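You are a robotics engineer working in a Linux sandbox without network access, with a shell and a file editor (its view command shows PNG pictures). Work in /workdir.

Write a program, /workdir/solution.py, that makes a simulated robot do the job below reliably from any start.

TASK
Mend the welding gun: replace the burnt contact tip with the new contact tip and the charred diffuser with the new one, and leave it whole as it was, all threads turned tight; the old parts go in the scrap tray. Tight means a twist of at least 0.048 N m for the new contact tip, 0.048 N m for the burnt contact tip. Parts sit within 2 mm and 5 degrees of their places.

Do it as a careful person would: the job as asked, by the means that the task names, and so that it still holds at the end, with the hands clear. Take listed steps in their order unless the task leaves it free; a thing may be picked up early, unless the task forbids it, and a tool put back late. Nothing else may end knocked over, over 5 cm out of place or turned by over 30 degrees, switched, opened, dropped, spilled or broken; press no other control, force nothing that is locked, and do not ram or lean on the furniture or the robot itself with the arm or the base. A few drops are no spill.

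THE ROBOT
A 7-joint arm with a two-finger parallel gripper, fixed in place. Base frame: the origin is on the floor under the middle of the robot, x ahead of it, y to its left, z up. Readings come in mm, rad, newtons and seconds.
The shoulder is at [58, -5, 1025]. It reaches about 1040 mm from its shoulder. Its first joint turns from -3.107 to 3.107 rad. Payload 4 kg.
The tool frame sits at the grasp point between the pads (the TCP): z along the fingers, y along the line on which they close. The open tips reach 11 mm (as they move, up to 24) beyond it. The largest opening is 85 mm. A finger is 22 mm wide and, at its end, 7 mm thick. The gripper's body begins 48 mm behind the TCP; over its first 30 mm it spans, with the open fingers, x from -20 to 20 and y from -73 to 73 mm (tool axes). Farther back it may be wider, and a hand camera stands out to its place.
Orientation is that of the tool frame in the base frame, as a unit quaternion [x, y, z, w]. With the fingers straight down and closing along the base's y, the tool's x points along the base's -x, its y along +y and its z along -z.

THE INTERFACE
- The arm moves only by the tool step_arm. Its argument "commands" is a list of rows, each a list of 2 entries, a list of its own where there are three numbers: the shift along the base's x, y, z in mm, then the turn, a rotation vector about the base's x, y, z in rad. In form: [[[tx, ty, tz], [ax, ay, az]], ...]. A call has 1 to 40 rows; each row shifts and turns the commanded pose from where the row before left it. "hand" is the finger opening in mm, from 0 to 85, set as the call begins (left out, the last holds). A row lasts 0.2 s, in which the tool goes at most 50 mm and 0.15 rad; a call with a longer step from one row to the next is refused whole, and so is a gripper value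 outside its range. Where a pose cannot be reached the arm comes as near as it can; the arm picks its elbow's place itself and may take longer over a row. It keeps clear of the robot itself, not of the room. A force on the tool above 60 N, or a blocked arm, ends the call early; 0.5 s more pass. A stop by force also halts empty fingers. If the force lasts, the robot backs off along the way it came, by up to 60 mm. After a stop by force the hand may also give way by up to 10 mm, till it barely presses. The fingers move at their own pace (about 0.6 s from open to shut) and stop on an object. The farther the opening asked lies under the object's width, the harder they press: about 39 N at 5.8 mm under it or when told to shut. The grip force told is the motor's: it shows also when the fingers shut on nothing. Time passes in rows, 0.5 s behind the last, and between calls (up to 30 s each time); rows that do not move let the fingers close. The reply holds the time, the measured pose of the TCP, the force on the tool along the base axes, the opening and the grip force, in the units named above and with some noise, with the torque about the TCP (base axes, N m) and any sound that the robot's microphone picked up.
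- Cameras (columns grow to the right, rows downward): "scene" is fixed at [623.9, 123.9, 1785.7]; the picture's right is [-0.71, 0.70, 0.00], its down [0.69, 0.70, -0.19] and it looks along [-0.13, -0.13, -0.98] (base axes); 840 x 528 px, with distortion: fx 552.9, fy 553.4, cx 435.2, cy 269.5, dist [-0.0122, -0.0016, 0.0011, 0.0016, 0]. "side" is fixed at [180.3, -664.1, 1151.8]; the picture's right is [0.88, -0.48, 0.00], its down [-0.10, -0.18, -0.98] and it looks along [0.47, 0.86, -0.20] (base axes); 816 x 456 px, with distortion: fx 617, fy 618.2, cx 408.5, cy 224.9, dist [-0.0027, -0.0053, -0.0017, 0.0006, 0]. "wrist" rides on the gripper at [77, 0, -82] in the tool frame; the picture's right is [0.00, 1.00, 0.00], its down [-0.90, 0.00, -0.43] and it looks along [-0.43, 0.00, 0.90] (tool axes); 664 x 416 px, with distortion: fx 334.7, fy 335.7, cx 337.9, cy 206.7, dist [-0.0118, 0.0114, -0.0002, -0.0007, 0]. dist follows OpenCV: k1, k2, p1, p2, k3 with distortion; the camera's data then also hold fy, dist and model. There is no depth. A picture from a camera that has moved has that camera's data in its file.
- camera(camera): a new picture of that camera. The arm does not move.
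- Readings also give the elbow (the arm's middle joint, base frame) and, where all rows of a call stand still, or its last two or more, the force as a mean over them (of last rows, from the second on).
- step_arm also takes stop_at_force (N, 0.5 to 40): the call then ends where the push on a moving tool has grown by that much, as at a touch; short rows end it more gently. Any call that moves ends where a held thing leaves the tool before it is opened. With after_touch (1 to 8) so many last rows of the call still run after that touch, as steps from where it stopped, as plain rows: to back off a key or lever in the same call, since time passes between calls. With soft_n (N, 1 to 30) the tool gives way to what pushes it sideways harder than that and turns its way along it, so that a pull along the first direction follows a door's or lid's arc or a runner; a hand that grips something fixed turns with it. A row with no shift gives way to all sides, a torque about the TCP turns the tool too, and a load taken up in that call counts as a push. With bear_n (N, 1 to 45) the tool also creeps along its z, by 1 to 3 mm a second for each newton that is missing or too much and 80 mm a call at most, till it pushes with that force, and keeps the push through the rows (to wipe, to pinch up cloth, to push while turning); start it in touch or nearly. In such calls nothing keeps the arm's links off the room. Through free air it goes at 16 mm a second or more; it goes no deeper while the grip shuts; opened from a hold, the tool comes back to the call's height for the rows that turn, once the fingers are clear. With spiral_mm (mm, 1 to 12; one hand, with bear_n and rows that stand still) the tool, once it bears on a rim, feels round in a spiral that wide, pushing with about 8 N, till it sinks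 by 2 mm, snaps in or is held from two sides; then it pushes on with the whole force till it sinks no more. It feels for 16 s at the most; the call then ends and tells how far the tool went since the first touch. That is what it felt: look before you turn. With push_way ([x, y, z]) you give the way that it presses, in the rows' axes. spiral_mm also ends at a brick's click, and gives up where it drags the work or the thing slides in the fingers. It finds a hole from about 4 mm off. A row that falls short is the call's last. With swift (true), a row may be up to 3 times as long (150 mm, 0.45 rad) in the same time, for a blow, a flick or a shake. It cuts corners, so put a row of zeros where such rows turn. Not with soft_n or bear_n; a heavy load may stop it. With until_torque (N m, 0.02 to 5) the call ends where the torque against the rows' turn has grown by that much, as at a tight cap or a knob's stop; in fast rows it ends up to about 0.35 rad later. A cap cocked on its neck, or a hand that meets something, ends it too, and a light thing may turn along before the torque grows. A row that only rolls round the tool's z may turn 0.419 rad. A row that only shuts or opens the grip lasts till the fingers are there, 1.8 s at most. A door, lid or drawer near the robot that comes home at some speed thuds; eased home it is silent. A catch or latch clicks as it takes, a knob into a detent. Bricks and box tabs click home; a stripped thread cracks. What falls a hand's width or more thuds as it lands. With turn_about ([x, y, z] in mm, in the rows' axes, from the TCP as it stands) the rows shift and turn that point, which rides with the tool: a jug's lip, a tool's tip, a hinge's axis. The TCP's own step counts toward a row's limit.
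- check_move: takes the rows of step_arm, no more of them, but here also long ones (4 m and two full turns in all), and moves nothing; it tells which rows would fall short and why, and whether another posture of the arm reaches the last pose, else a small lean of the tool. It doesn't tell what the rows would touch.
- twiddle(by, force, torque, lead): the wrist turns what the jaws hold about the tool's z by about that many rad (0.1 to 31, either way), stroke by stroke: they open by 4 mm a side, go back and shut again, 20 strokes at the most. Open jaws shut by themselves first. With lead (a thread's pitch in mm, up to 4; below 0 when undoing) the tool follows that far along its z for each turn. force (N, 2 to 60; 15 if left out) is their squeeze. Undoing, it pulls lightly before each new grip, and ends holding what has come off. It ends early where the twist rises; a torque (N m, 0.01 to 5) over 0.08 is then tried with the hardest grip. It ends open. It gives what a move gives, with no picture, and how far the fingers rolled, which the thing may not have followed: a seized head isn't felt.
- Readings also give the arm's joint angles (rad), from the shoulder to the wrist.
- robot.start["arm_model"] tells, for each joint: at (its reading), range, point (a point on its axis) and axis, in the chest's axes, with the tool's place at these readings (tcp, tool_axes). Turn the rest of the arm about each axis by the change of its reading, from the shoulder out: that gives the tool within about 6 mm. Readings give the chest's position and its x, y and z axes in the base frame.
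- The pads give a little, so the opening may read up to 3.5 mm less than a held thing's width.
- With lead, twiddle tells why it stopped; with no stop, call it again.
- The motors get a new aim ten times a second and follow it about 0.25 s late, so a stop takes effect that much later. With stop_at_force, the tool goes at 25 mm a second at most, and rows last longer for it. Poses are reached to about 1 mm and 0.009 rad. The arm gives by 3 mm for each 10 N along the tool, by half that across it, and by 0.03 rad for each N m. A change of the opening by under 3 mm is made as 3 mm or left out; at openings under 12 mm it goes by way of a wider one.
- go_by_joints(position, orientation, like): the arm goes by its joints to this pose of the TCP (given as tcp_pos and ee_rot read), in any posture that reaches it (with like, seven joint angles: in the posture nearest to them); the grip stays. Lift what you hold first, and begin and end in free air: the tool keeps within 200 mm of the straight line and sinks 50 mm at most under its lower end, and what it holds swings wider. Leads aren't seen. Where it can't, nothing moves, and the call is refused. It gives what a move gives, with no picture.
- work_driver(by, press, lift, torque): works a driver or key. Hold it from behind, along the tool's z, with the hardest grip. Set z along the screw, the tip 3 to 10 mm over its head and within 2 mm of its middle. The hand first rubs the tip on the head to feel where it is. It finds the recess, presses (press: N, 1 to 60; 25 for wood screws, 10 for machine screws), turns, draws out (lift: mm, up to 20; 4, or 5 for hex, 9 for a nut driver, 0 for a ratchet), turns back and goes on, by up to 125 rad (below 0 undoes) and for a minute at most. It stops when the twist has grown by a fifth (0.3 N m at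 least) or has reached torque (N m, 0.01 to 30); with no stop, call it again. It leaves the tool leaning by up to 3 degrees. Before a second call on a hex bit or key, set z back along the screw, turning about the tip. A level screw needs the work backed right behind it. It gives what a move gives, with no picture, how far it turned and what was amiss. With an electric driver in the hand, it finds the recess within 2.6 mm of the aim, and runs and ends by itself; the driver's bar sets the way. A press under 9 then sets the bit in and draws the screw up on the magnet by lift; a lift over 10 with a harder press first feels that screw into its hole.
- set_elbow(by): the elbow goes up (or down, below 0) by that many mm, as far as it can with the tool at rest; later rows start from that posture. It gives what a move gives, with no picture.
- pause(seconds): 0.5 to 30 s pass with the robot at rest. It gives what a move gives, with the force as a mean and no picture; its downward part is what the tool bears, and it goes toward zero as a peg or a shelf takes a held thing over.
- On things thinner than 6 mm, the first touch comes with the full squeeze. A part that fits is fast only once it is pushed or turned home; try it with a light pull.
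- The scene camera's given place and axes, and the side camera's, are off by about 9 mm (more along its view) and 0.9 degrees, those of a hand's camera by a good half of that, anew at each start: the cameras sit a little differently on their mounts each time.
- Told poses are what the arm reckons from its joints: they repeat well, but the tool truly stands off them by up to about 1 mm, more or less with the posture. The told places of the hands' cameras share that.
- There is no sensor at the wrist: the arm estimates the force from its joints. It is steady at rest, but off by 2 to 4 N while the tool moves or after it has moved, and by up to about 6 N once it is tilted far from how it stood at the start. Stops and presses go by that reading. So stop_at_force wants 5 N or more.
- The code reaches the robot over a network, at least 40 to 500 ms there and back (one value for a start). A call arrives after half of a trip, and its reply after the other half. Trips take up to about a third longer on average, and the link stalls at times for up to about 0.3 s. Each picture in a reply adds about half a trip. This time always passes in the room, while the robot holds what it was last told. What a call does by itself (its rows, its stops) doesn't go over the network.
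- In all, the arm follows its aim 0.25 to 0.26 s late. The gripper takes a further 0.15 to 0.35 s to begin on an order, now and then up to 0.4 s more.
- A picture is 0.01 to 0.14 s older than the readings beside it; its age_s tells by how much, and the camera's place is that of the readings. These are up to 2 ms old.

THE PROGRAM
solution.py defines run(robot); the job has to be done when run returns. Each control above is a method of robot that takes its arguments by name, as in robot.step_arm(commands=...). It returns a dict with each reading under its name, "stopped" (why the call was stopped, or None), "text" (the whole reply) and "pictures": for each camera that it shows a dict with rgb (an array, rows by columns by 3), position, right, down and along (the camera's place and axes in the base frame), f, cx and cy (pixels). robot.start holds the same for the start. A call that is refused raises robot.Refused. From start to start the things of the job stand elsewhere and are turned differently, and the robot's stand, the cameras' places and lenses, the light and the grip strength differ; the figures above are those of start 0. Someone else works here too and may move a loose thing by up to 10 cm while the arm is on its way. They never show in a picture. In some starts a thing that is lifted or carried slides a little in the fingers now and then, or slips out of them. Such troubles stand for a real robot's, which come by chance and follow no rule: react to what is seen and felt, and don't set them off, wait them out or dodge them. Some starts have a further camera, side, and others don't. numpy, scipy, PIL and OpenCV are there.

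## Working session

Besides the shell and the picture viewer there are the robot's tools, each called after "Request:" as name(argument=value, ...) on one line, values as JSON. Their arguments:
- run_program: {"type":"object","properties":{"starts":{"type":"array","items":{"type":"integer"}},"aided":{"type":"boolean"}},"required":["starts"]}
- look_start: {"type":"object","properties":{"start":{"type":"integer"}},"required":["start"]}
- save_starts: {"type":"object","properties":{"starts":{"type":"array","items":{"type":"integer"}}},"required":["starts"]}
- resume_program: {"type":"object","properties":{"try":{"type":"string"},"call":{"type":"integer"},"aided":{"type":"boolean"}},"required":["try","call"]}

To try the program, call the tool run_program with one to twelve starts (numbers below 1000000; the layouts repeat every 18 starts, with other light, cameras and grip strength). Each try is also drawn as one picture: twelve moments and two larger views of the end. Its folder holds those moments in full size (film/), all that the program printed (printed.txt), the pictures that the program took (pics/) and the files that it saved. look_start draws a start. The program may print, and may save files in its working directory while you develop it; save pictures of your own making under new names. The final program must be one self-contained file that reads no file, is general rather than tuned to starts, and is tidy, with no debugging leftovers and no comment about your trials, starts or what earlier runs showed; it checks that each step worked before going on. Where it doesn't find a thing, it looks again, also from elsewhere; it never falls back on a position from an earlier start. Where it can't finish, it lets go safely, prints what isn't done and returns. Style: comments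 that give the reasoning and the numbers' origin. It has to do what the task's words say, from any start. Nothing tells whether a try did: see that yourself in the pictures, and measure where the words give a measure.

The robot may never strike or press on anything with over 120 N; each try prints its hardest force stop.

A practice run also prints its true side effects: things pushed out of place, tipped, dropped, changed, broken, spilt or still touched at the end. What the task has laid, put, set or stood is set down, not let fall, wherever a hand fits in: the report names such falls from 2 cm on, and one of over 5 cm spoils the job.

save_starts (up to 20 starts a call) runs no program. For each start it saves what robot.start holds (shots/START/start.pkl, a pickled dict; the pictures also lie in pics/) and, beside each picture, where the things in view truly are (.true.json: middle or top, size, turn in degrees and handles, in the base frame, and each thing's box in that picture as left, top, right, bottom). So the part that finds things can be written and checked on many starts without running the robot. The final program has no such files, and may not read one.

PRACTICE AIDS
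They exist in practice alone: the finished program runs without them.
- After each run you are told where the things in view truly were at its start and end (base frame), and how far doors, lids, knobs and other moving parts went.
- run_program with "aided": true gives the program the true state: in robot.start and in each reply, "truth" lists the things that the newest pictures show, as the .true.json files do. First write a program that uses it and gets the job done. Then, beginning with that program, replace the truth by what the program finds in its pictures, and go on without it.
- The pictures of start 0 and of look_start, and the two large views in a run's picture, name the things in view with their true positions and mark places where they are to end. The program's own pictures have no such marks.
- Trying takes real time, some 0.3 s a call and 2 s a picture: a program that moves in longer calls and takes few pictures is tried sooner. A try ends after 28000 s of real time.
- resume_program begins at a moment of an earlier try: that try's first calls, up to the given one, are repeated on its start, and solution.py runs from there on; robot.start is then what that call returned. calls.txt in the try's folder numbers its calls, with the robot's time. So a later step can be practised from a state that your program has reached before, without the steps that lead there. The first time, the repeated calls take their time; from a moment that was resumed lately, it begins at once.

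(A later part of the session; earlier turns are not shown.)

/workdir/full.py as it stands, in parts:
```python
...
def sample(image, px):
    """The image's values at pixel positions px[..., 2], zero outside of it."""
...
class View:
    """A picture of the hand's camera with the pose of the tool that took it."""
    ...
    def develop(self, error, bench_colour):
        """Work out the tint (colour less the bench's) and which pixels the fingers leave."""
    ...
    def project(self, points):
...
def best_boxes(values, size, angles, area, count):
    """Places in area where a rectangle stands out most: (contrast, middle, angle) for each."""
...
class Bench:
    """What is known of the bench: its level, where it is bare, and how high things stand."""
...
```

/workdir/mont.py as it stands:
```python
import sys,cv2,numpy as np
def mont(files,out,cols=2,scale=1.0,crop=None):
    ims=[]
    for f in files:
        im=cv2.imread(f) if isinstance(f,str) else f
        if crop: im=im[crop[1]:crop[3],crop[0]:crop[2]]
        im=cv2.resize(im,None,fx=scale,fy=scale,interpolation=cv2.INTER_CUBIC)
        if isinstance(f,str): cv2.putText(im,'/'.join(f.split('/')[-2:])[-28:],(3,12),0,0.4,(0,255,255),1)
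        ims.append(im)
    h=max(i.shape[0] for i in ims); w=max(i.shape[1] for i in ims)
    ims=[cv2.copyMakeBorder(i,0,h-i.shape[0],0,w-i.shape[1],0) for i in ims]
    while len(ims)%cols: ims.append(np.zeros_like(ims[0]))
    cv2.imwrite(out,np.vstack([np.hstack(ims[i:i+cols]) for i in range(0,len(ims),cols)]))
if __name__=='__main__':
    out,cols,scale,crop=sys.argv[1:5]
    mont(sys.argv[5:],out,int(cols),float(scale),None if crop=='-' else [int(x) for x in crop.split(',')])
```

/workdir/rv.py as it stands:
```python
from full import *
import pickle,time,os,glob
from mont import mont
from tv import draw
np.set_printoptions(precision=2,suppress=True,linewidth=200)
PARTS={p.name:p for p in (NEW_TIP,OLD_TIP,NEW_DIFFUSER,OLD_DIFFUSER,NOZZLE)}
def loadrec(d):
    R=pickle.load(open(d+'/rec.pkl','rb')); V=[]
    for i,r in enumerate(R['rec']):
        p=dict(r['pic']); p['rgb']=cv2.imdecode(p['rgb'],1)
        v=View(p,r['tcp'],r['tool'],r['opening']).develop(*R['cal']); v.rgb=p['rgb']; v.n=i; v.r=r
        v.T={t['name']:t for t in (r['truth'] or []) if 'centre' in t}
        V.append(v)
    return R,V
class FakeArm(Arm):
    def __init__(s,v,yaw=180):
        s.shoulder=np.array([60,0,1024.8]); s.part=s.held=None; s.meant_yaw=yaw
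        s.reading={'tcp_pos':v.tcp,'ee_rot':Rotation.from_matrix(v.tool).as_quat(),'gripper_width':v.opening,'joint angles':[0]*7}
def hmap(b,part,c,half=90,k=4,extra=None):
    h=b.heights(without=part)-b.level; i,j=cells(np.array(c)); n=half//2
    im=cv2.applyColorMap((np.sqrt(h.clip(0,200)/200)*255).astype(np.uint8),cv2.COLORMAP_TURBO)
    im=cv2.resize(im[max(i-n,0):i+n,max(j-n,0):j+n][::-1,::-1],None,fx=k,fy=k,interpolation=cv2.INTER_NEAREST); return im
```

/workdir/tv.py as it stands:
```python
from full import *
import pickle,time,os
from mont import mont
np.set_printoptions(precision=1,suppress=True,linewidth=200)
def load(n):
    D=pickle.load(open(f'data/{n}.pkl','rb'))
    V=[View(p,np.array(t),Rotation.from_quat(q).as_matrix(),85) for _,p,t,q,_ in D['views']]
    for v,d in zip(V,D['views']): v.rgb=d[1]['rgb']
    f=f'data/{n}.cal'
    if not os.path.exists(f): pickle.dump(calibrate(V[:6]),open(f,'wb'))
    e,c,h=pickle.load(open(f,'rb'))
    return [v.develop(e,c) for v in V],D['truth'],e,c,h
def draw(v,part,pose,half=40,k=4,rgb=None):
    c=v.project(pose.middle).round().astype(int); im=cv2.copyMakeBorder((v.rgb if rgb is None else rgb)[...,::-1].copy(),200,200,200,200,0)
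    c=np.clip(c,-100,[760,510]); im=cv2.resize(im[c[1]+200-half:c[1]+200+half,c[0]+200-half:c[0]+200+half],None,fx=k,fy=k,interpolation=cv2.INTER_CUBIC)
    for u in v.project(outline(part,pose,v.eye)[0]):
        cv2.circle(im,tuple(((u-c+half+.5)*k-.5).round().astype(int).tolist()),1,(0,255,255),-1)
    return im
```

Request:
run_program(starts=[110,111,112,113,114,115,116,117,119,123,125,126], aided=true)

```text
start 110: the program ran to its end; ended at 720 s after 261 calls; force stops 0; side effects: none; picture: runs/031_start110/film.png
truly, at the start (base frame, mm): new diffuser middle [578.0, 32.0, 751.0], turned -156.0 degrees; new contact tip middle [424.0, 119.0, 746.0], turned -176.0 degrees; gas nozzle middle [530.0, 100.0, 874.0], turned -90.0 degrees; burnt contact tip middle [530.0, 100.0, 892.0], turned -90.0 degrees; scrap tray top [391.0, 339.0, 744.0], turned -80.0 degrees
truly, at the end (base frame, mm): new diffuser middle [530.0, 100.0, 869.0], turned -155.0 degrees; new contact tip middle [530.0, 100.0, 892.0], turned -86.0 degrees; gas nozzle middle [530.0, 100.0, 874.0], turned -88.0 degrees; burnt contact tip middle [383.0, 362.0, 762.0], turned -122.0 degrees; charred diffuser middle [392.0, 306.0, 755.0], turned -90.0 degrees; scrap tray top [391.0, 339.0, 744.0], turned -80.0 degrees; leaflet middle [798.0, 165.0, 873.0], turned -96.0 degrees; scrap tray middle [391.0, 339.0, 754.0], turned -80.0 degrees
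The gun is mended and the old parts are in the scrap tray.
cpu 33 elbow 1003 {'take #': 6, 'snap': 1}

start 111: the program ran to its end; ended at 816 s after 282 calls; force stops 0; side effects: none; picture: runs/031_start111/film.png
truly, at the start (base frame, mm): new diffuser middle [618.0, -77.0, 751.0], turned -88.0 degrees; new contact tip middle [545.0, -10.0, 746.0], turned -74.0 degrees; gas nozzle middle [680.0, 200.0, 874.0], turned -90.0 degrees; burnt contact tip middle [680.0, 200.0, 892.0], turned -90.0 degrees; scrap tray top [564.0, 454.0, 744.0], turned -118.0 degrees
truly, at the end (base frame, mm): new diffuser middle [680.0, 200.0, 869.0], turned -90.0 degrees; new contact tip middle [680.0, 200.0, 892.0], turned 121.0 degrees; gas nozzle middle [680.0, 200.0, 874.0], turned -95.0 degrees; burnt contact tip middle [579.0, 472.0, 762.0], turned -166.0 degrees; charred diffuser middle [551.0, 422.0, 755.0], turned -60.0 degrees; scrap tray top [564.0, 454.0, 744.0], turned -118.0 degrees
The gun is mended and the old parts are in the scrap tray.
cpu 38 elbow 1076 {'LOST': 1, 'take #': 7, 'snap': 1}

start 112: the program ran to its end; ended at 766 s after 263 calls; force stops 0; side effects: none; picture: runs/031_start112/film.png
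truly, at the start (base frame, mm): new diffuser middle [585.0, 191.0, 751.0], turned -30.0 degrees; new contact tip middle [722.0, 109.0, 746.0], turned -97.0 degrees; gas nozzle middle [680.0, 200.0, 874.0], turned -90.0 degrees; burnt contact tip middle [680.0, 200.0, 892.0], turned -90.0 degrees; scrap tray top [549.0, 457.0, 744.0], turned -70.0 degrees
truly, at the end (base frame, mm): new diffuser middle [680.0, 200.0, 869.0], turned -45.0 degrees; new contact tip middle [680.0, 200.0, 892.0], turned -88.0 degrees; gas nozzle middle [680.0, 200.0, 874.0], turned -88.0 degrees; burnt contact tip middle [538.0, 485.0, 762.0], turned -125.0 degrees; charred diffuser middle [558.0, 431.0, 755.0], turned -75.0 degrees; scrap tray top [549.0, 457.0, 744.0], turned -70.0 degrees
The gun is mended and the old parts are in the scrap tray.
cpu 34 elbow 950 {'take #': 6, 'snap': 1}

start 113: the program ran to its end; ended at 717 s after 268 calls; force stops 0; side effects: none; picture: runs/031_start113/film.png
truly, at the start (base frame, mm): new diffuser middle [588.0, 121.0, 751.0], turned -69.0 degrees; new contact tip middle [559.0, 261.0, 746.0], turned 158.0 degrees; gas nozzle middle [630.0, 200.0, 874.0], turned -90.0 degrees; burnt contact tip middle [630.0, 200.0, 892.0], turned -90.0 degrees; scrap tray top [481.0, 454.0, 744.0], turned -94.0 degrees
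truly, at the end (base frame, mm): new diffuser middle [630.0, 200.0, 869.0], turned -70.0 degrees; new contact tip middle [630.0, 200.0, 892.0], turned -90.0 degrees; gas nozzle middle [630.0, 200.0, 874.0], turned -91.0 degrees; burnt contact tip middle [482.0, 478.0, 762.0], turned -122.0 degrees; charred diffuser middle [478.0, 427.0, 755.0], turned -90.0 degrees; scrap tray top [481.0, 454.0, 744.0], turned -94.0 degrees
The gun is mended and the old parts are in the scrap tray.
cpu 33 elbow 999 {'take #': 6, 'snap': 1}

start 114: the program ran to its end; ended at 685 s after 263 calls; force stops 0; side effects: none; picture: runs/031_start114/film.png
truly, at the start (base frame, mm): new diffuser middle [640.0, -186.0, 751.0], turned 20.0 degrees; new contact tip middle [678.0, -111.0, 746.0], turned -70.0 degrees; gas nozzle middle [580.0, 50.0, 874.0], turned -90.0 degrees; burnt contact tip middle [580.0, 50.0, 892.0], turned -90.0 degrees; scrap tray top [446.0, 172.0, 744.0], turned -70.0 degrees
truly, at the end (base frame, mm): new diffuser middle [580.0, 50.0, 869.0], turned 20.0 degrees; new contact tip middle [580.0, 50.0, 892.0], turned -89.0 degrees; gas nozzle middle [580.0, 50.0, 874.0], turned -82.0 degrees; burnt contact tip middle [435.0, 198.0, 762.0], turned -121.0 degrees; charred diffuser middle [454.0, 146.0, 755.0], turned -75.0 degrees; scrap tray top [446.0, 172.0, 744.0], turned -70.0 degrees; scrap tray middle [446.0, 172.0, 754.0], turned -70.0 degrees; leaflet middle [857.0, 76.0, 873.0], turned -97.0 degrees
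The gun is mended and the old parts are in the scrap tray.
cpu 34 elbow 1062 {'take #': 6, 'snap': 1}

start 115: the program ran to its end; ended at 715 s after 271 calls; force stops 0; side effects: none; picture: runs/031_start115/film.png
truly, at the start (base frame, mm): new diffuser middle [604.0, 110.0, 751.0], turned -149.0 degrees; new contact tip middle [669.0, 8.0, 746.0], turned 93.0 degrees; gas nozzle middle [530.0, 50.0, 874.0], turned -90.0 degrees; burnt contact tip middle [530.0, 50.0, 892.0], turned -90.0 degrees; scrap tray top [388.0, 257.0, 744.0], turned -102.0 degrees
truly, at the end (base frame, mm): new diffuser middle [530.0, 50.0, 869.0], turned -149.0 degrees; new contact tip middle [530.0, 50.0, 892.0], turned 9.0 degrees; gas nozzle middle [530.0, 50.0, 874.0], turned -87.0 degrees; burnt contact tip middle [389.0, 280.0, 762.0], turned -109.0 degrees; charred diffuser middle [381.0, 231.0, 755.0], turned -90.0 degrees; scrap tray top [388.0, 257.0, 744.0], turned -102.0 degrees; scrap tray middle [388.0, 257.0, 754.0], turned -102.0 degrees; leaflet middle [861.0, 99.0, 873.0], turned -90.0 degrees
The gun is mended and the old parts are in the scrap tray.
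cpu 34 elbow 1124 {'LOST': 1, 'left the tool': 1, 'take #': 6, 'snap': 1, 'thud': 1}

start 116: the program ran to its end; ended at 739 s after 277 calls; force stops 0; side effects: none; picture: runs/031_start116/film.png
truly, at the start (base frame, mm): new diffuser middle [566.0, 145.0, 751.0], turned 140.0 degrees; new contact tip middle [495.0, 184.0, 746.0], turned 39.0 degrees; gas nozzle middle [580.0, 250.0, 874.0], turned -90.0 degrees; burnt contact tip middle [580.0, 250.0, 892.0], turned -90.0 degrees; scrap tray top [450.0, 336.0, 744.0], turned -77.0 degrees
truly, at the end (base frame, mm): new diffuser middle [580.0, 250.0, 869.0], turned 141.0 degrees; new contact tip middle [580.0, 250.0, 892.0], turned -72.0 degrees; gas nozzle middle [580.0, 250.0, 874.0], turned -85.0 degrees; burnt contact tip middle [442.0, 362.0, 762.0], turned -120.0 degrees; charred diffuser middle [455.0, 309.0, 755.0], turned -75.0 degrees; scrap tray top [450.0, 336.0, 744.0], turned -77.0 degrees; leaflet middle [801.0, 191.0, 873.0], turned -80.0 degrees; scrap tray middle [450.0, 336.0, 754.0], turned -77.0 degrees
The gun is mended and the old parts are in the scrap tray.
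cpu 33 elbow 1090 {'take #': 6, 'snap': 1}

start 117: the program ran to its end; ended at 705 s after 272 calls; force stops 0; side effects: none; picture: runs/031_start117/film.png
truly, at the start (base frame, mm): new diffuser middle [542.0, 8.0, 751.0], turned 83.0 degrees; new contact tip middle [603.0, -33.0, 746.0], turned -169.0 degrees; gas nozzle middle [630.0, 50.0, 874.0], turned -90.0 degrees; burnt contact tip middle [630.0, 50.0, 892.0], turned -90.0 degrees; scrap tray top [488.0, 306.0, 744.0], turned -107.0 degrees; scrap tray middle [488.0, 306.0, 754.0], turned -107.0 degrees
truly, at the end (base frame, mm): new diffuser middle [630.0, 50.0, 869.0], turned 87.0 degrees; new contact tip middle [630.0, 50.0, 892.0], turned 29.0 degrees; gas nozzle middle [630.0, 50.0, 874.0], turned -88.0 degrees; burnt contact tip middle [496.0, 328.0, 762.0], turned -153.0 degrees; charred diffuser middle [480.0, 281.0, 755.0], turned -75.0 degrees; scrap tray top [488.0, 306.0, 744.0], turned -107.0 degrees; scrap tray middle [488.0, 306.0, 754.0], turned -107.0 degrees
The gun is mended and the old parts are in the scrap tray.
cpu 35 elbow 1064 {'take #': 6, 'snap': 1}

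start 119: the program ran to its end; ended at 618 s after 286 calls; force stops 0; side effects: none; picture: runs/031_start119/film.png
truly, at the start (base frame, mm): new diffuser middle [753.0, -14.0, 751.0], turned -159.0 degrees; new contact tip middle [533.0, 94.0, 746.0], turned -5.0 degrees; gas nozzle middle [630.0, 50.0, 874.0], turned -90.0 degrees; burnt contact tip middle [630.0, 50.0, 892.0], turned -90.0 degrees; scrap tray top [483.0, 308.0, 744.0], turned -69.0 degrees
truly, at the end (base frame, mm): new diffuser middle [630.0, 50.0, 869.0], turned -144.0 degrees; new contact tip middle [659.0, -90.0, 760.0], turned 12.0 degrees; gas nozzle middle [525.0, -47.0, 778.0], turned -90.0 degrees; burnt contact tip middle [472.0, 335.0, 762.0], turned -120.0 degrees; charred diffuser middle [492.0, 283.0, 755.0], turned -75.0 degrees; scrap tray top [483.0, 308.0, 744.0], turned -69.0 degrees; scrap tray middle [483.0, 308.0, 754.0], turned -69.0 degrees
Stopped: the new contact tip can't be found. Not done: screw in the new tip; press the nozzle home; see that the old parts are in the tray.
cpu 47 elbow 990 {'LOST': 1, 'LOOK_OVER': 4, 'left the tool': 1, '-> None': 5, 'take #': 5, 'thud': 1}

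start 123: the program ran to its end; ended at 729 s after 298 calls; force stops 0; side effects: none; picture: runs/031_start123/film.png
truly, at the start (base frame, mm): new diffuser middle [526.0, -38.0, 751.0], turned -9.0 degrees; new contact tip middle [458.0, 129.0, 746.0], turned 18.0 degrees; gas nozzle middle [580.0, 150.0, 874.0], turned -90.0 degrees; burnt contact tip middle [580.0, 150.0, 892.0], turned -90.0 degrees; scrap tray top [432.0, 285.0, 744.0], turned -67.0 degrees; scrap tray middle [432.0, 285.0, 754.0], turned -67.0 degrees
truly, at the end (base frame, mm): new diffuser middle [580.0, 150.0, 869.0], turned -8.0 degrees; new contact tip middle [580.0, 150.0, 892.0], turned 164.0 degrees; gas nozzle middle [580.0, 150.0, 874.0], turned -92.0 degrees; burnt contact tip middle [419.0, 310.0, 762.0], turned -18.0 degrees; charred diffuser middle [444.0, 259.0, 755.0], turned -91.0 degrees; scrap tray top [432.0, 285.0, 744.0], turned -67.0 degrees; scrap tray middle [432.0, 285.0, 754.0], turned -67.0 degrees
The gun is mended and the old parts are in the scrap tray.
cpu 35 elbow 1084 {'take #': 7, 'snap': 1}

start 125: the program ran to its end; ended at 871 s after 287 calls; force stops 0; side effects: none; picture: runs/031_start125/film.png
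truly, at the start (base frame, mm): new diffuser middle [548.0, 86.0, 751.0], turned 9.0 degrees; new contact tip middle [626.0, 142.0, 746.0], turned 176.0 degrees; gas nozzle middle [680.0, 150.0, 874.0], turned -90.0 degrees; burnt contact tip middle [680.0, 150.0, 892.0], turned -90.0 degrees; scrap tray top [563.0, 351.0, 744.0], turned -83.0 degrees; scrap tray middle [563.0, 351.0, 754.0], turned -83.0 degrees
truly, at the end (base frame, mm): new diffuser middle [680.0, 150.0, 869.0], turned 9.0 degrees; new contact tip middle [680.0, 150.0, 892.0], turned -92.0 degrees; gas nozzle middle [680.0, 150.0, 874.0], turned -92.0 degrees; burnt contact tip middle [562.0, 378.0, 762.0], turned 58.0 degrees; charred diffuser middle [563.0, 323.0, 755.0], turned -90.0 degrees; scrap tray top [563.0, 351.0, 744.0], turned -83.0 degrees; scrap tray middle [563.0, 351.0, 754.0], turned -83.0 degrees
The gun is mended and the old parts are in the scrap tray.
cpu 36 elbow 982 {'LOST': 1, 'take #': 7, 'snap': 1}

start 126: the program ran to its end; ended at 697 s after 264 calls; force stops 0; side effects: none; picture: runs/031_start126/film.png
truly, at the start (base frame, mm): new diffuser middle [745.0, 43.0, 751.0], turned 163.0 degrees; new contact tip middle [564.0, 83.0, 746.0], turned -168.0 degrees; gas nozzle middle [680.0, 100.0, 874.0], turned -90.0 degrees; burnt contact tip middle [680.0, 100.0, 892.0], turned -90.0 degrees; scrap tray top [536.0, 230.0, 744.0], turned -111.0 degrees
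truly, at the end (base frame, mm): new diffuser middle [680.0, 100.0, 869.0], turned 162.0 degrees; new contact tip middle [680.0, 100.0, 892.0], turned -89.0 degrees; gas nozzle middle [680.0, 100.0, 874.0], turned -88.0 degrees; burnt contact tip middle [544.0, 252.0, 762.0], turned 13.0 degrees; charred diffuser middle [526.0, 204.0, 755.0], turned -90.0 degrees; scrap tray top [536.0, 230.0, 744.0], turned -111.0 degrees; scrap tray middle [536.0, 230.0, 754.0], turned -111.0 degrees
The gun is mended and the old parts are in the scrap tray.
cpu 33 elbow 951 {'take #': 6, 'snap': 1}
```

```bash
cd /workdir && grep -B4 -A40 'LOST' runs/031_start119/log.txt | cut -c1-230; for s in 111 115; do echo == $s; grep -B5 -A4 -E 'LOST' runs/031_start$s/log.txt | grep -v -E 'pause' | cut -c1-190; done; python a28.py | grep 031_
```

```text
  grip new contact tip [532.8  92.9 766.8] yaw 266 pitch -12 w 12.0 f 42 [-4.  -0.  20.3] 102
put_on #162 401s
   in hand new contact tip 29 exp [-4.  -0.  20.3] 102.2 got [-5.8  0.  21.5] 93.0 0.19 true [-4.  -0.2 19.4] 8
   #168 417s step_arm {} [583.4, 64.4, 970.4] F [-0.1, -1.1, -0.4] w 0.0 heard: thud | stopped in row 21: the held thing left the tool
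LOST #168 417s new contact tip
   #170 422s pause {'seconds': 2} [583.5, 64.5, 970.6] F [-0.2, -1.2, -0.3] w 26.0 
   search new contact tip [30, 31] [([678.0, 53.0, 758.0], 'S1', (0.05)), ([667.0, 26.0, 746.0], 'L-35', (0.02)), ([615.0, 191.0, 754.0], 'L-92', (0.02))] 
  inspect new contact tip -> None
LOOK_OVER #178 435s
   search new contact tip [32, 33, 34, 35, 36, 37] [([663.0, -98.0, 746.0], 'L107', (0.45)), ([657.0, -86.0, 758.0], 'S1', (0.41)), ([659.0, -93.0, 758.0], 'S1', (0.4))] 
   search new contact tip [38, 39] [([658.0, -101.0, 746.0], 'L-75', (0.24)), ([660.0, -96.0, 758.0], 'S1', (0.22)), ([659.0, -94.0, 758.0], 'S-1', (0.21))] 
  inspect new contact tip -> None
LOOK_OVER #202 474s
   search new contact tip [40, 41, 42, 43, 44, 45, 46] [([661.0, -97.0, 758.0], 'S1', (0.47)), ([661.0, -87.0, 746.0], 'L-76', (0.42)), ([657.0, -81.0, 758.0], 'S1', (0.41))] 
   search new contact tip [47, 48] [([660.0, -97.0, 758.0], 'S1', (0.25)), ([657.0, -86.0, 758.0], 'S1', (0.22)), ([657.0, -86.0, 758.0], 'S1', (0.22))] 
  inspect new contact tip -> None
withdraw #230 522s
install #232 527s new contact tip
LOOK_OVER #232 527s
   search new contact tip [49, 50, 51, 52, 53, 54] [([663.0, -98.0, 746.0], 'L107', (0.45)), ([658.0, -86.0, 758.0], 'S1', (0.41)), ([657.0, -86.0, 758.0], 'S1', (0.39))] 
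   search new contact tip [55, 56] [([658.0, -80.0, 746.0], 'L-82', (0.25)), ([659.0, -91.0, 758.0], 'S1', (0.21)), ([661.0, -101.0, 758.0], 'S1', (0.18))] 
  inspect new contact tip -> None
LOOK_OVER #256 565s
   search new contact tip [57, 58, 59, 60, 61, 62, 63] [([661.0, -98.0, 758.0], 'S1', (0.47)), ([658.0, -86.0, 758.0], 'S1', (0.44)), ([660.0, -87.0, 746.0], 'L-79', (0.44))] 
   search new contact tip [64, 65] [([658.0, -86.0, 758.0], 'S1', (0.23)), ([654.0, -87.0, 758.0], 'S-1', (0.19)), ([657.0, -94.0, 746.0], 'L166', (0.18))] 
  inspect new contact tip -> None
withdraw #284 612s
== 111
install #108 340s new diffuser
   search new diffuser [20, 21] [([618.0, -77.0, 751.0], 'S1', (0.52)), ([616.0, -79.0, 750.0], 'L-64', (0.26)), ([691.0, -35.0, 751.0], 'S1', (0.11))] holes 0.50/-0.02
  inspect new diffuser -> (array([618.2, -76.9, 751.1]), '0.52', ' err [0.2 0.1 0.1] tilt 0')
take #115 355s new diffuser
   refine new diffuser [22] [614.9 -73.6 751.1] d [-3.3  3.3  0. ] 0.00  err [-32.1 -74.6   0.1] tilt 0
LOST #119 363s new diffuser
   search new diffuser [23, 24] [([647.0, 0.0, 751.0], 'S1', (0.51)), ([647.0, 6.0, 750.0], 'L96', (0.19)), ([690.0, -34.0, 751.0], 'S1', (0.12))] holes 0.42/-0.02
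   search new diffuser [25, 26] [([648.0, 1.0, 751.0], 'S1', (0.48)), ([646.0, 1.0, 750.0], 'L24', (0.23)), ([691.0, -35.0, 751.0], 'S1', (0.05))] holes 0.42/-0.02
  inspect new diffuser -> (array([647.5,   0.9, 751.1]), '0.48', ' err [ 0.5 -0.1  0.1] tilt 0')
== 115
take #22 39s gas nozzle
  grip gas nozzle [529.8  50.1 892.2] yaw 270 pitch 0 w 25.1 f 38 [-0.1 -0.  18.2] -0
   #30 60s step_arm {'bear_n': 16} [529.7, 50.0, 912.6] F [-0.3, -1.0, -3.1] w 25.1 heard: pop
park #31 63s
   #33 66s step_arm {} [460.0, -10.0, 891.5] F [0.1, 0.0, -0.1] w 0.0 heard: thud | stopped in row 11: the held thing left the tool
LOST #33 66s gas nozzle
   search gas nozzle [9, 10] [([470.0, -2.0, 778.0], 'S1', (0.37)), ([470.0, -27.0, 753.0], 'L90', (0.11)), ([585.0, 49.0, 753.0], 'L-86', (0.05))] 
  inspect gas nozzle -> (array([469.7,  -1.7, 778. ]), '0.37', ' err [-0.3  0.3  0. ] tilt 0')
remove #42 78s burnt contact tip
031_start11 270 -101 d [-2.6 -0.2  3.6] F [-1.3  0.6  7.8] went [-1.  -0.  -0.7] - fit [-0.6 -0.4  1.5]  [0.2 0.3 0.6] tilt 0')
031_start11 120 -89 d [0.1 0.6 5. ] F [ 0.9 -1.8 -0.5] went [-0.1  0.5  0. ] sank fit [-0.5 -0.1 -0.2]  [ 0.3 -0.5  0.5] tilt 0')
031_start11 270 -100 d [-1.3  1.3  4.7] F [-9.5 -1.1  7.6] went [-0.7  1.1 -0.6] - fit [-0.2  1.   0.6]  [0.5 0.4 0.6] tilt 0')
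031_start11 270 -99 d [-1.1  1.   3.2] F [-7.5  5.3  4.7] went [-0.9  1.  -0.7] - fit [ 0.  -0.5  0.6]  [-0.1  0.3  0.8] tilt 0')
031_start11 270 -88 d [-0.4 -0.   4.8] F [  6.7 -12.7   7.6] went [ 0.  -0.1 -0.2] - fit [-0.4 -0.3  0.5]  [0.1 0.1 0.7] tilt 0')
031_start11 105 -88 d [-0.7 -1.3  4.4] F [ 5.  -3.1  4.5] went [-0.  -0.9 -0.5] - fit [0.2 0.  0.2]  [-0.2  0.3 -0.1] tilt 0')
031_start11 285 -88 d [-1.5 -0.5  4.6] F [-3.   1.4  3.4] went [-1.7 -0.4 -3.1] sank fit [-0.9 -0.5  0.1]  [ 0.7 -0.8  0.7] tilt 0')
031_start11 105 -89 d [-0.2  0.1  3.9] F [-0.3 -1.8 -2.2] went [-0.1  0.1 -0.1] sank fit [-0.3 -0.7  0.1]  [-0.1  0.   1.3] tilt 0')
031_start12 120 -90 d [-0.9  1.   5.5] F [1.2 4.1 1.6] went [-0.1  0.5 -0.1] sank fit [-0.7 -0.8  1.4]  [ 1.1  0.1 -0.3] tilt 0')
031_start12 120 -88 d [-0.5 -0.4  4.5] F [-0.9 -0.6  3.4] went [-0.1 -0.3 -0.2] - fit [-0.5  0.2  0.4]  [-0.2 -0.4  0.2] tilt 0')
031_start12 270 -101 d [-0.9 -0.2  5.3] F [ 7.5  7.9 -0.9] went [-0.1 -0.5 -0.1] sank fit [ 0.7 -0.3  0.9]  [-0.8  0.8  0.7] tilt 0')
```

View /workdir/runs/031_start119/film.png

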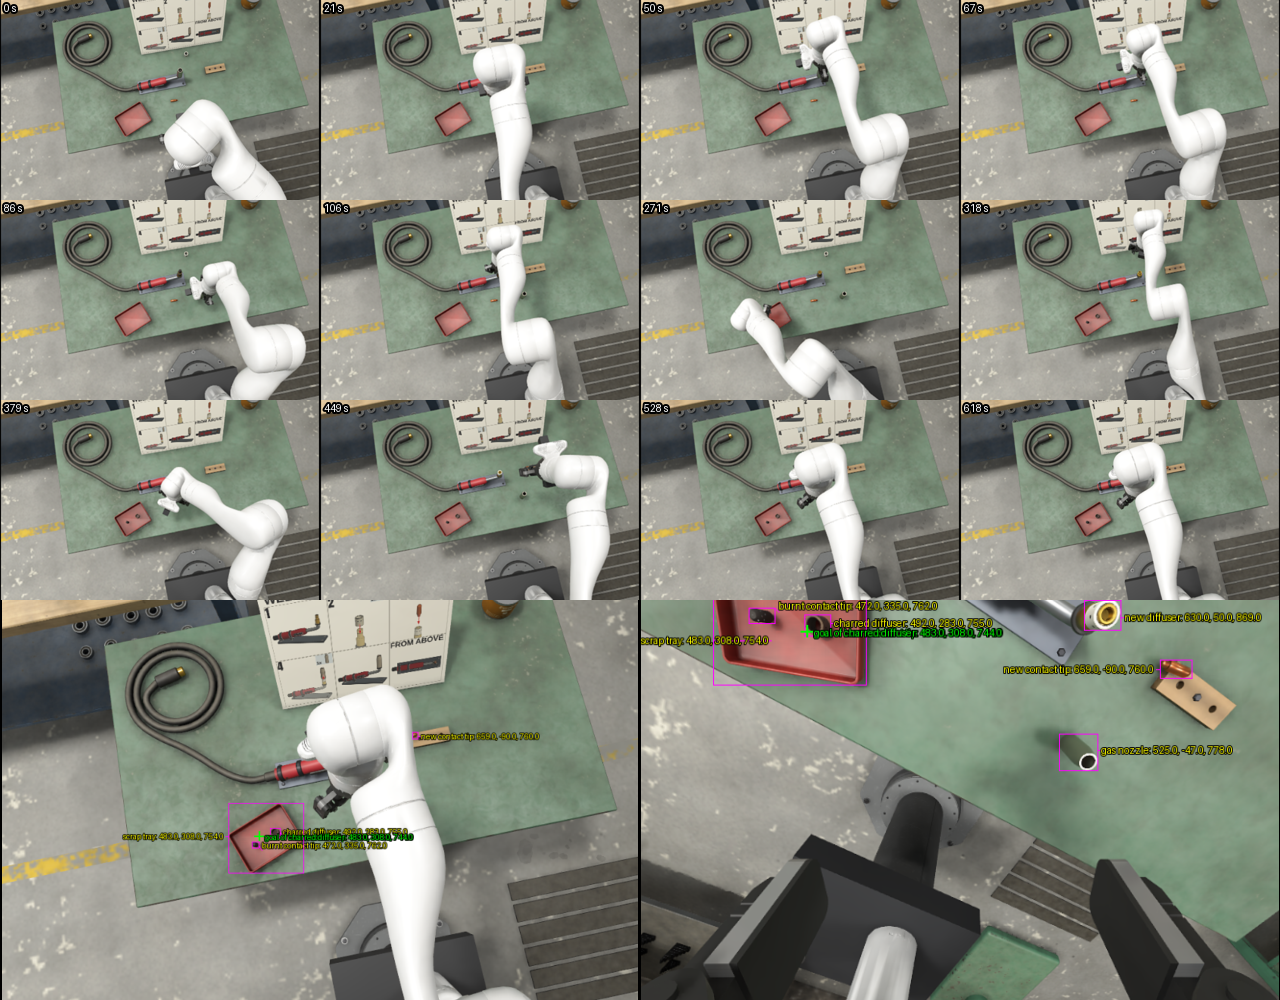

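```bash
cd /workdir && cat > a32.py <<'E'
from rv import *
R,V=loadrec('runs/031_start119'); level,gun,tray=R['bench']; print(level,gun)
ims=[]
for i in (38,39,47,48,55,56):
    v=V[i]; c=v.project(np.array([655,-125,754.])).astype(int)
    im=np.pad(v.rgb,((200,200),(200,200),(0,0)))[c[1]+200-110:c[1]+200+110,c[0]+200-110:c[0]+200+110]
    ims.append(cv2.resize(im,None,fx=2,fy=2,interpolation=cv2.INTER_CUBIC))
# rectified at 754
for i in (38,39,47):
    v=V[i]; g=np.array([655,-125,754.])+np.dstack([*(-(np.indices((440,440))-220)/3),np.zeros((440,440))])
    ims.append(sample(v.rgb,v.project(g)))
    print(i,v.T.get('new contact tip'))
mont(ims,'v/b.png',3,1)
E
python a32.py
```

```text
740.1486202890518 (array([629.93,  49.73, 740.15]), 89)
38 {'name': 'new contact tip', 'centre': [659.0, -90.0, 760.0], 'size': [12.0, 12.0, 36.0], 'yaw': 12.0, 'tilt': 89, 'foot_top_z': [751.0, 769.0]}
39 {'name': 'new contact tip', 'centre': [659.0, -90.0, 760.0], 'size': [12.0, 12.0, 36.0], 'yaw': 12.0, 'tilt': 89, 'foot_top_z': [751.0, 769.0]}
47 {'name': 'new contact tip', 'centre': [659.0, -90.0, 760.0], 'size': [12.0, 12.0, 36.0], 'yaw': 12.0, 'tilt': 89, 'foot_top_z': [751.0, 769.0]}
```

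View /workdir/v/b.png

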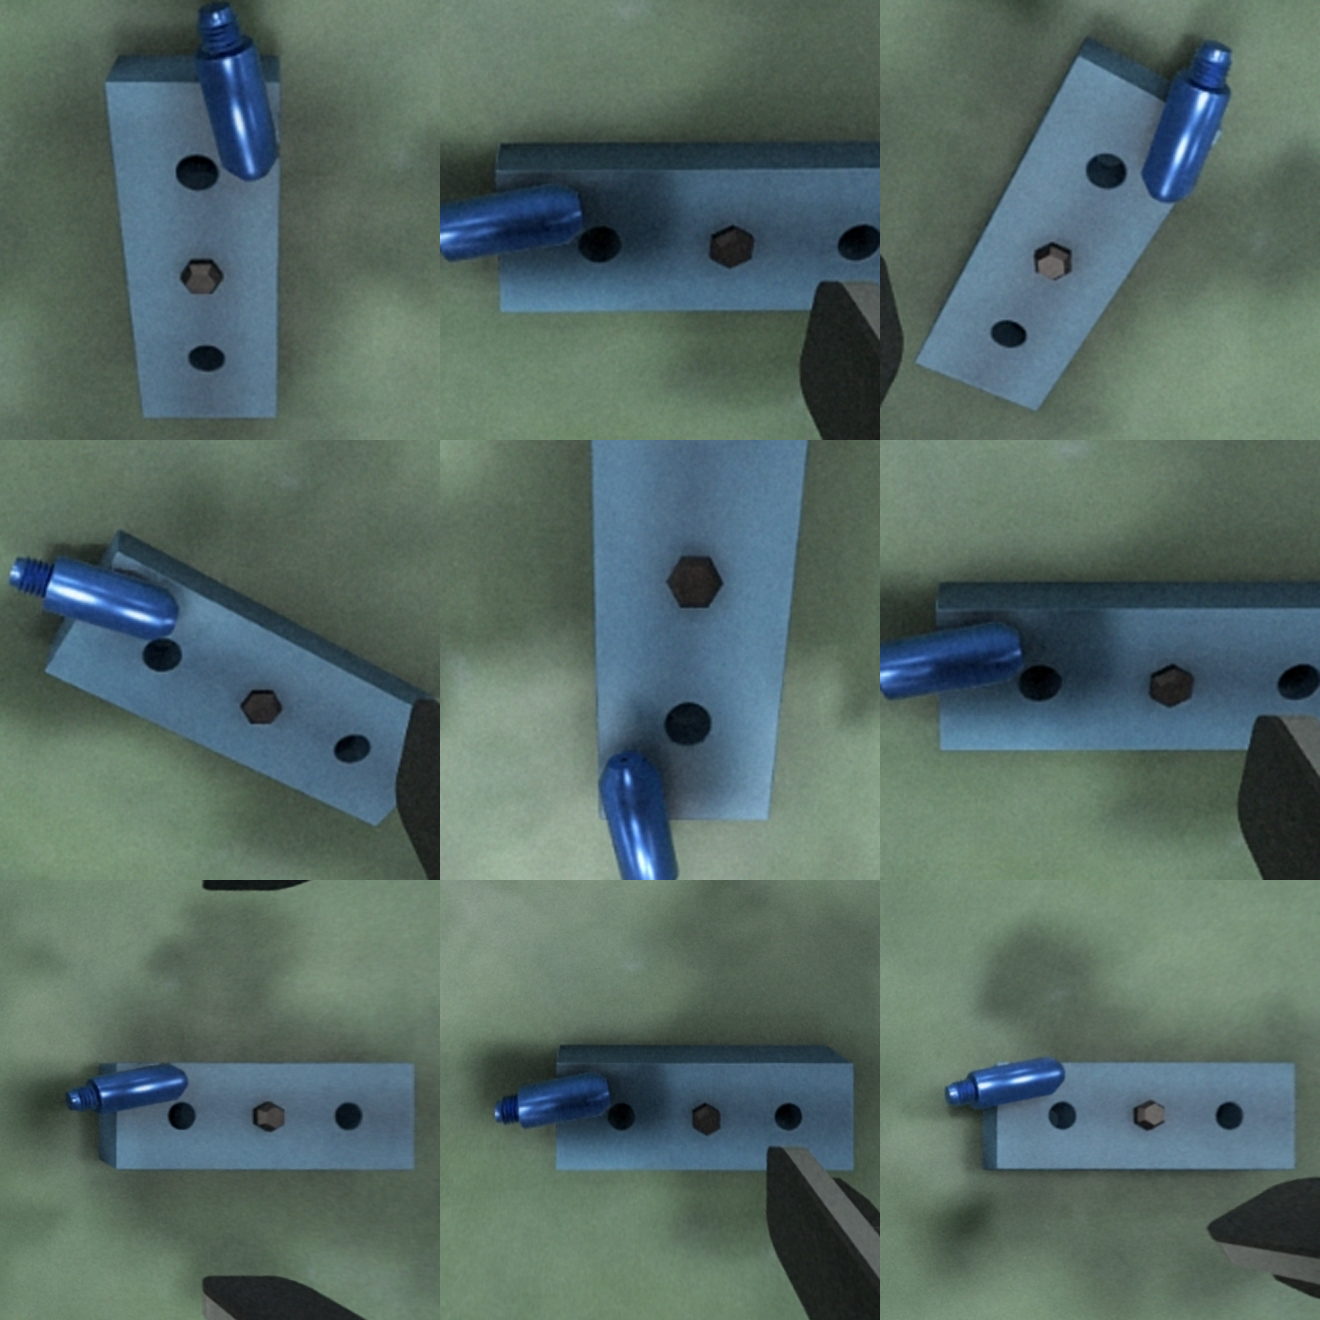

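```bash
cd /workdir && cat > a33.py <<'E'
from rv import *
def load6(d):
    R=pickle.load(open(d+'/rec.pkl','rb')); V=[]
    for r in R['rec'][:6]:
        p=dict(r['pic']); p['rgb']=cv2.imdecode(p['rgb'],1)
        V.append(View(p,r['tcp'],r['tool'],r['opening']).develop(*R['cal']))
    return R,V
if __name__=='__main__':
  for d in sorted(glob.glob('runs/028_*')+glob.glob('runs/029_*')+glob.glob('runs/031_*')):
    R,V=load6(d); level,gun,tray=R['bench']; b=Bench(V,level)
    f=best_boxes(np.float32(b.covered),(99,36),range(0,180,3),b.top,3)
    m=f[0][1]; t=np.array([sample(v.tint,v.project(np.r_[m+[10,10],level+14][None]))[0] for v in V]); t=t[t.any(1)]
    print(d[5:],[(round(float(s),2),(m-gun[0][:2]).round().tolist(),a) for s,m,a in f[:2]],t.min(0),t.max(0))
E
python a33.py
```

```text
028_start18 [(0.8, [22.0, -192.0], 90), (0.56, [-16.0, 20.0], 90)] [ 0.14 -0.15  0.1 ] [ 0.18 -0.12  0.14]
028_start19 [(0.82, [20.0, -190.0], 90), (0.55, [-14.0, 20.0], 90)] [ 0.32 -0.13  0.19] [ 0.33 -0.11  0.3 ]
028_start20 [(0.88, [20.0, -190.0], 90), (0.55, [288.0, 318.0], 177)] [ 0.31 -0.13  0.19] [ 0.33 -0.1   0.22]
028_start21 [(0.75, [22.0, -191.0], 93), (0.75, [22.0, -189.0], 87)] [ 0.17 -0.16 -0.13] [0.34 0.13 0.26]
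028_start22 [(0.75, [22.0, -190.0], 87), (0.55, [-14.0, 22.0], 93)] [ 0.17 -0.16 -0.55] [0.33 0.13 0.23]
028_start23 [(0.84, [22.0, -190.0], 90), (0.55, [-14.0, 22.0], 90)] [ 0.22 -0.14 -1.28] [ 0.31 -0.06  0.26]
028_start24 [(0.88, [21.0, -190.0], 90), (0.57, [255.0, 324.0], 165)] [ 0.32 -0.14  0.1 ] [ 0.33 -0.12  0.26]
028_start25 [(0.93, [19.0, -191.0], 90), (0.64, [315.0, 439.0], 111)] [ 0.31 -0.13  0.2 ] [ 0.32 -0.1   0.21]
028_start26 [(0.91, [21.0, -191.0], 90), (0.53, [17.0, 21.0], 90)] [ 0.28 -0.12  0.15] [ 0.32 -0.07  0.29]
029_start18 [(0.81, [22.0, -192.0], 90), (0.57, [-16.0, 20.0], 90)] [ 0.13 -0.15  0.11] [ 0.18 -0.12  0.14]
029_start27 [(0.83, [21.0, -191.0], 90), (0.83, [23.0, -193.0], 90)] [ 0.31 -0.13  0.09] [ 0.31 -0.1   0.24]
029_start28 [(0.76, [24.0, -192.0], 87), (0.76, [24.0, -190.0], 87)] [ 0.32 -0.15  0.17] [ 0.33 -0.12  0.25]
029_start29 [(0.82, [22.0, -192.0], 90), (0.55, [238.0, 332.0], 153)] [ 0.3  -0.14  0.18] [ 0.33 -0.1   0.26]
029_start30 [(0.89, [21.0, -190.0], 90), (0.58, [-15.0, 22.0], 93)] [ 0.3  -0.13  0.11] [ 0.31 -0.11  0.23]
029_start31 [(0.82, [23.0, -192.0], 90), (0.57, [261.0, 322.0], 162)] [ 0.29 -0.12  0.2 ] [ 0.3  -0.09  0.29]
029_start32 [(0.8, [20.0, -190.0], 90), (0.55, [-14.0, 20.0], 90)] [ 0.32 -0.15  0.09] [ 0.34 -0.12  0.19]
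029_start33 [(0.88, [20.0, -191.0], 90), (0.88, [22.0, -191.0], 90)] [ 0.31 -0.12  0.17] [ 0.33 -0.11  0.28]
029_start34 [(0.9, [22.0, -189.0], 90), (0.63, [-14.0, 21.0], 93)] [ 0.3  -0.1   0.23] [ 0.31 -0.08  0.29]
029_start35 [(0.82, [20.0, -192.0], 90), (0.82, [22.0, -192.0], 90)] [ 0.31 -0.14  0.06] [ 0.32 -0.12  0.2 ]
031_start110 [(0.84, [20.0, -192.0], 90), (0.57, [18.0, 20.0], 90)] [ 0.31 -0.14  0.06] [ 0.33 -0.09  0.29]
031_start111 [(0.8, [22.0, -192.0], 90), (0.58, [-12.0, 20.0], 93)] [ 0.14 -0.16 -0.13] [0.32 0.14 0.22]
031_start112 [(0.77, [24.0, -190.0], 93), (0.57, [-14.0, 22.0], 90)] [ 0.15 -0.16 -1.51] [0.33 0.06 0.23]
031_start113 [(0.84, [20.0, -190.0], 90), (0.56, [-16.0, 20.0], 90)] [ 0.3  -0.16 -0.29] [ 0.33 -0.1   0.25]
031_start114 [(0.86, [20.0, -192.0], 90), (0.86, [22.0, -192.0], 90)] [ 0.31 -0.16  0.12] [ 0.33 -0.11  0.19]
031_start115 [(0.85, [20.0, -192.0], 90), (0.6, [292.0, 320.0], 0)] [ 0.31 -0.15  0.17] [ 0.33 -0.1   0.27]
031_start116 [(0.91, [19.0, -191.0], 90), (0.54, [15.0, 19.0], 90)] [ 0.3  -0.14  0.13] [ 0.32 -0.07  0.28]
031_start117 [(0.8, [22.0, -192.0], 93), (0.8, [22.0, -190.0], 93)] [ 0.32 -0.14  0.12] [ 0.32 -0.12  0.29]
031_start119 [(0.87, [20.0, -192.0], 90), (0.54, [188.0, 110.0], 90)] [ 0.3  -0.13  0.12] [ 0.31 -0.12  0.24]
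031_start123 [(0.87, [23.0, -192.0], 90), (0.59, [-13.0, 20.0], 93)] [ 0.3  -0.13  0.18] [ 0.31 -0.1   0.33]
031_start125 [(0.82, [22.0, -192.0], 90), (0.61, [-14.0, -12.0], 0)] [ 0.31 -0.14  0.13] [ 0.32 -0.12  0.2 ]
031_start126 [(0.82, [20.0, -190.0], 90), (0.82, [20.0, -188.0], 90)] [ 0.2  -0.14  0.16] [ 0.28 -0.09  0.25]
```

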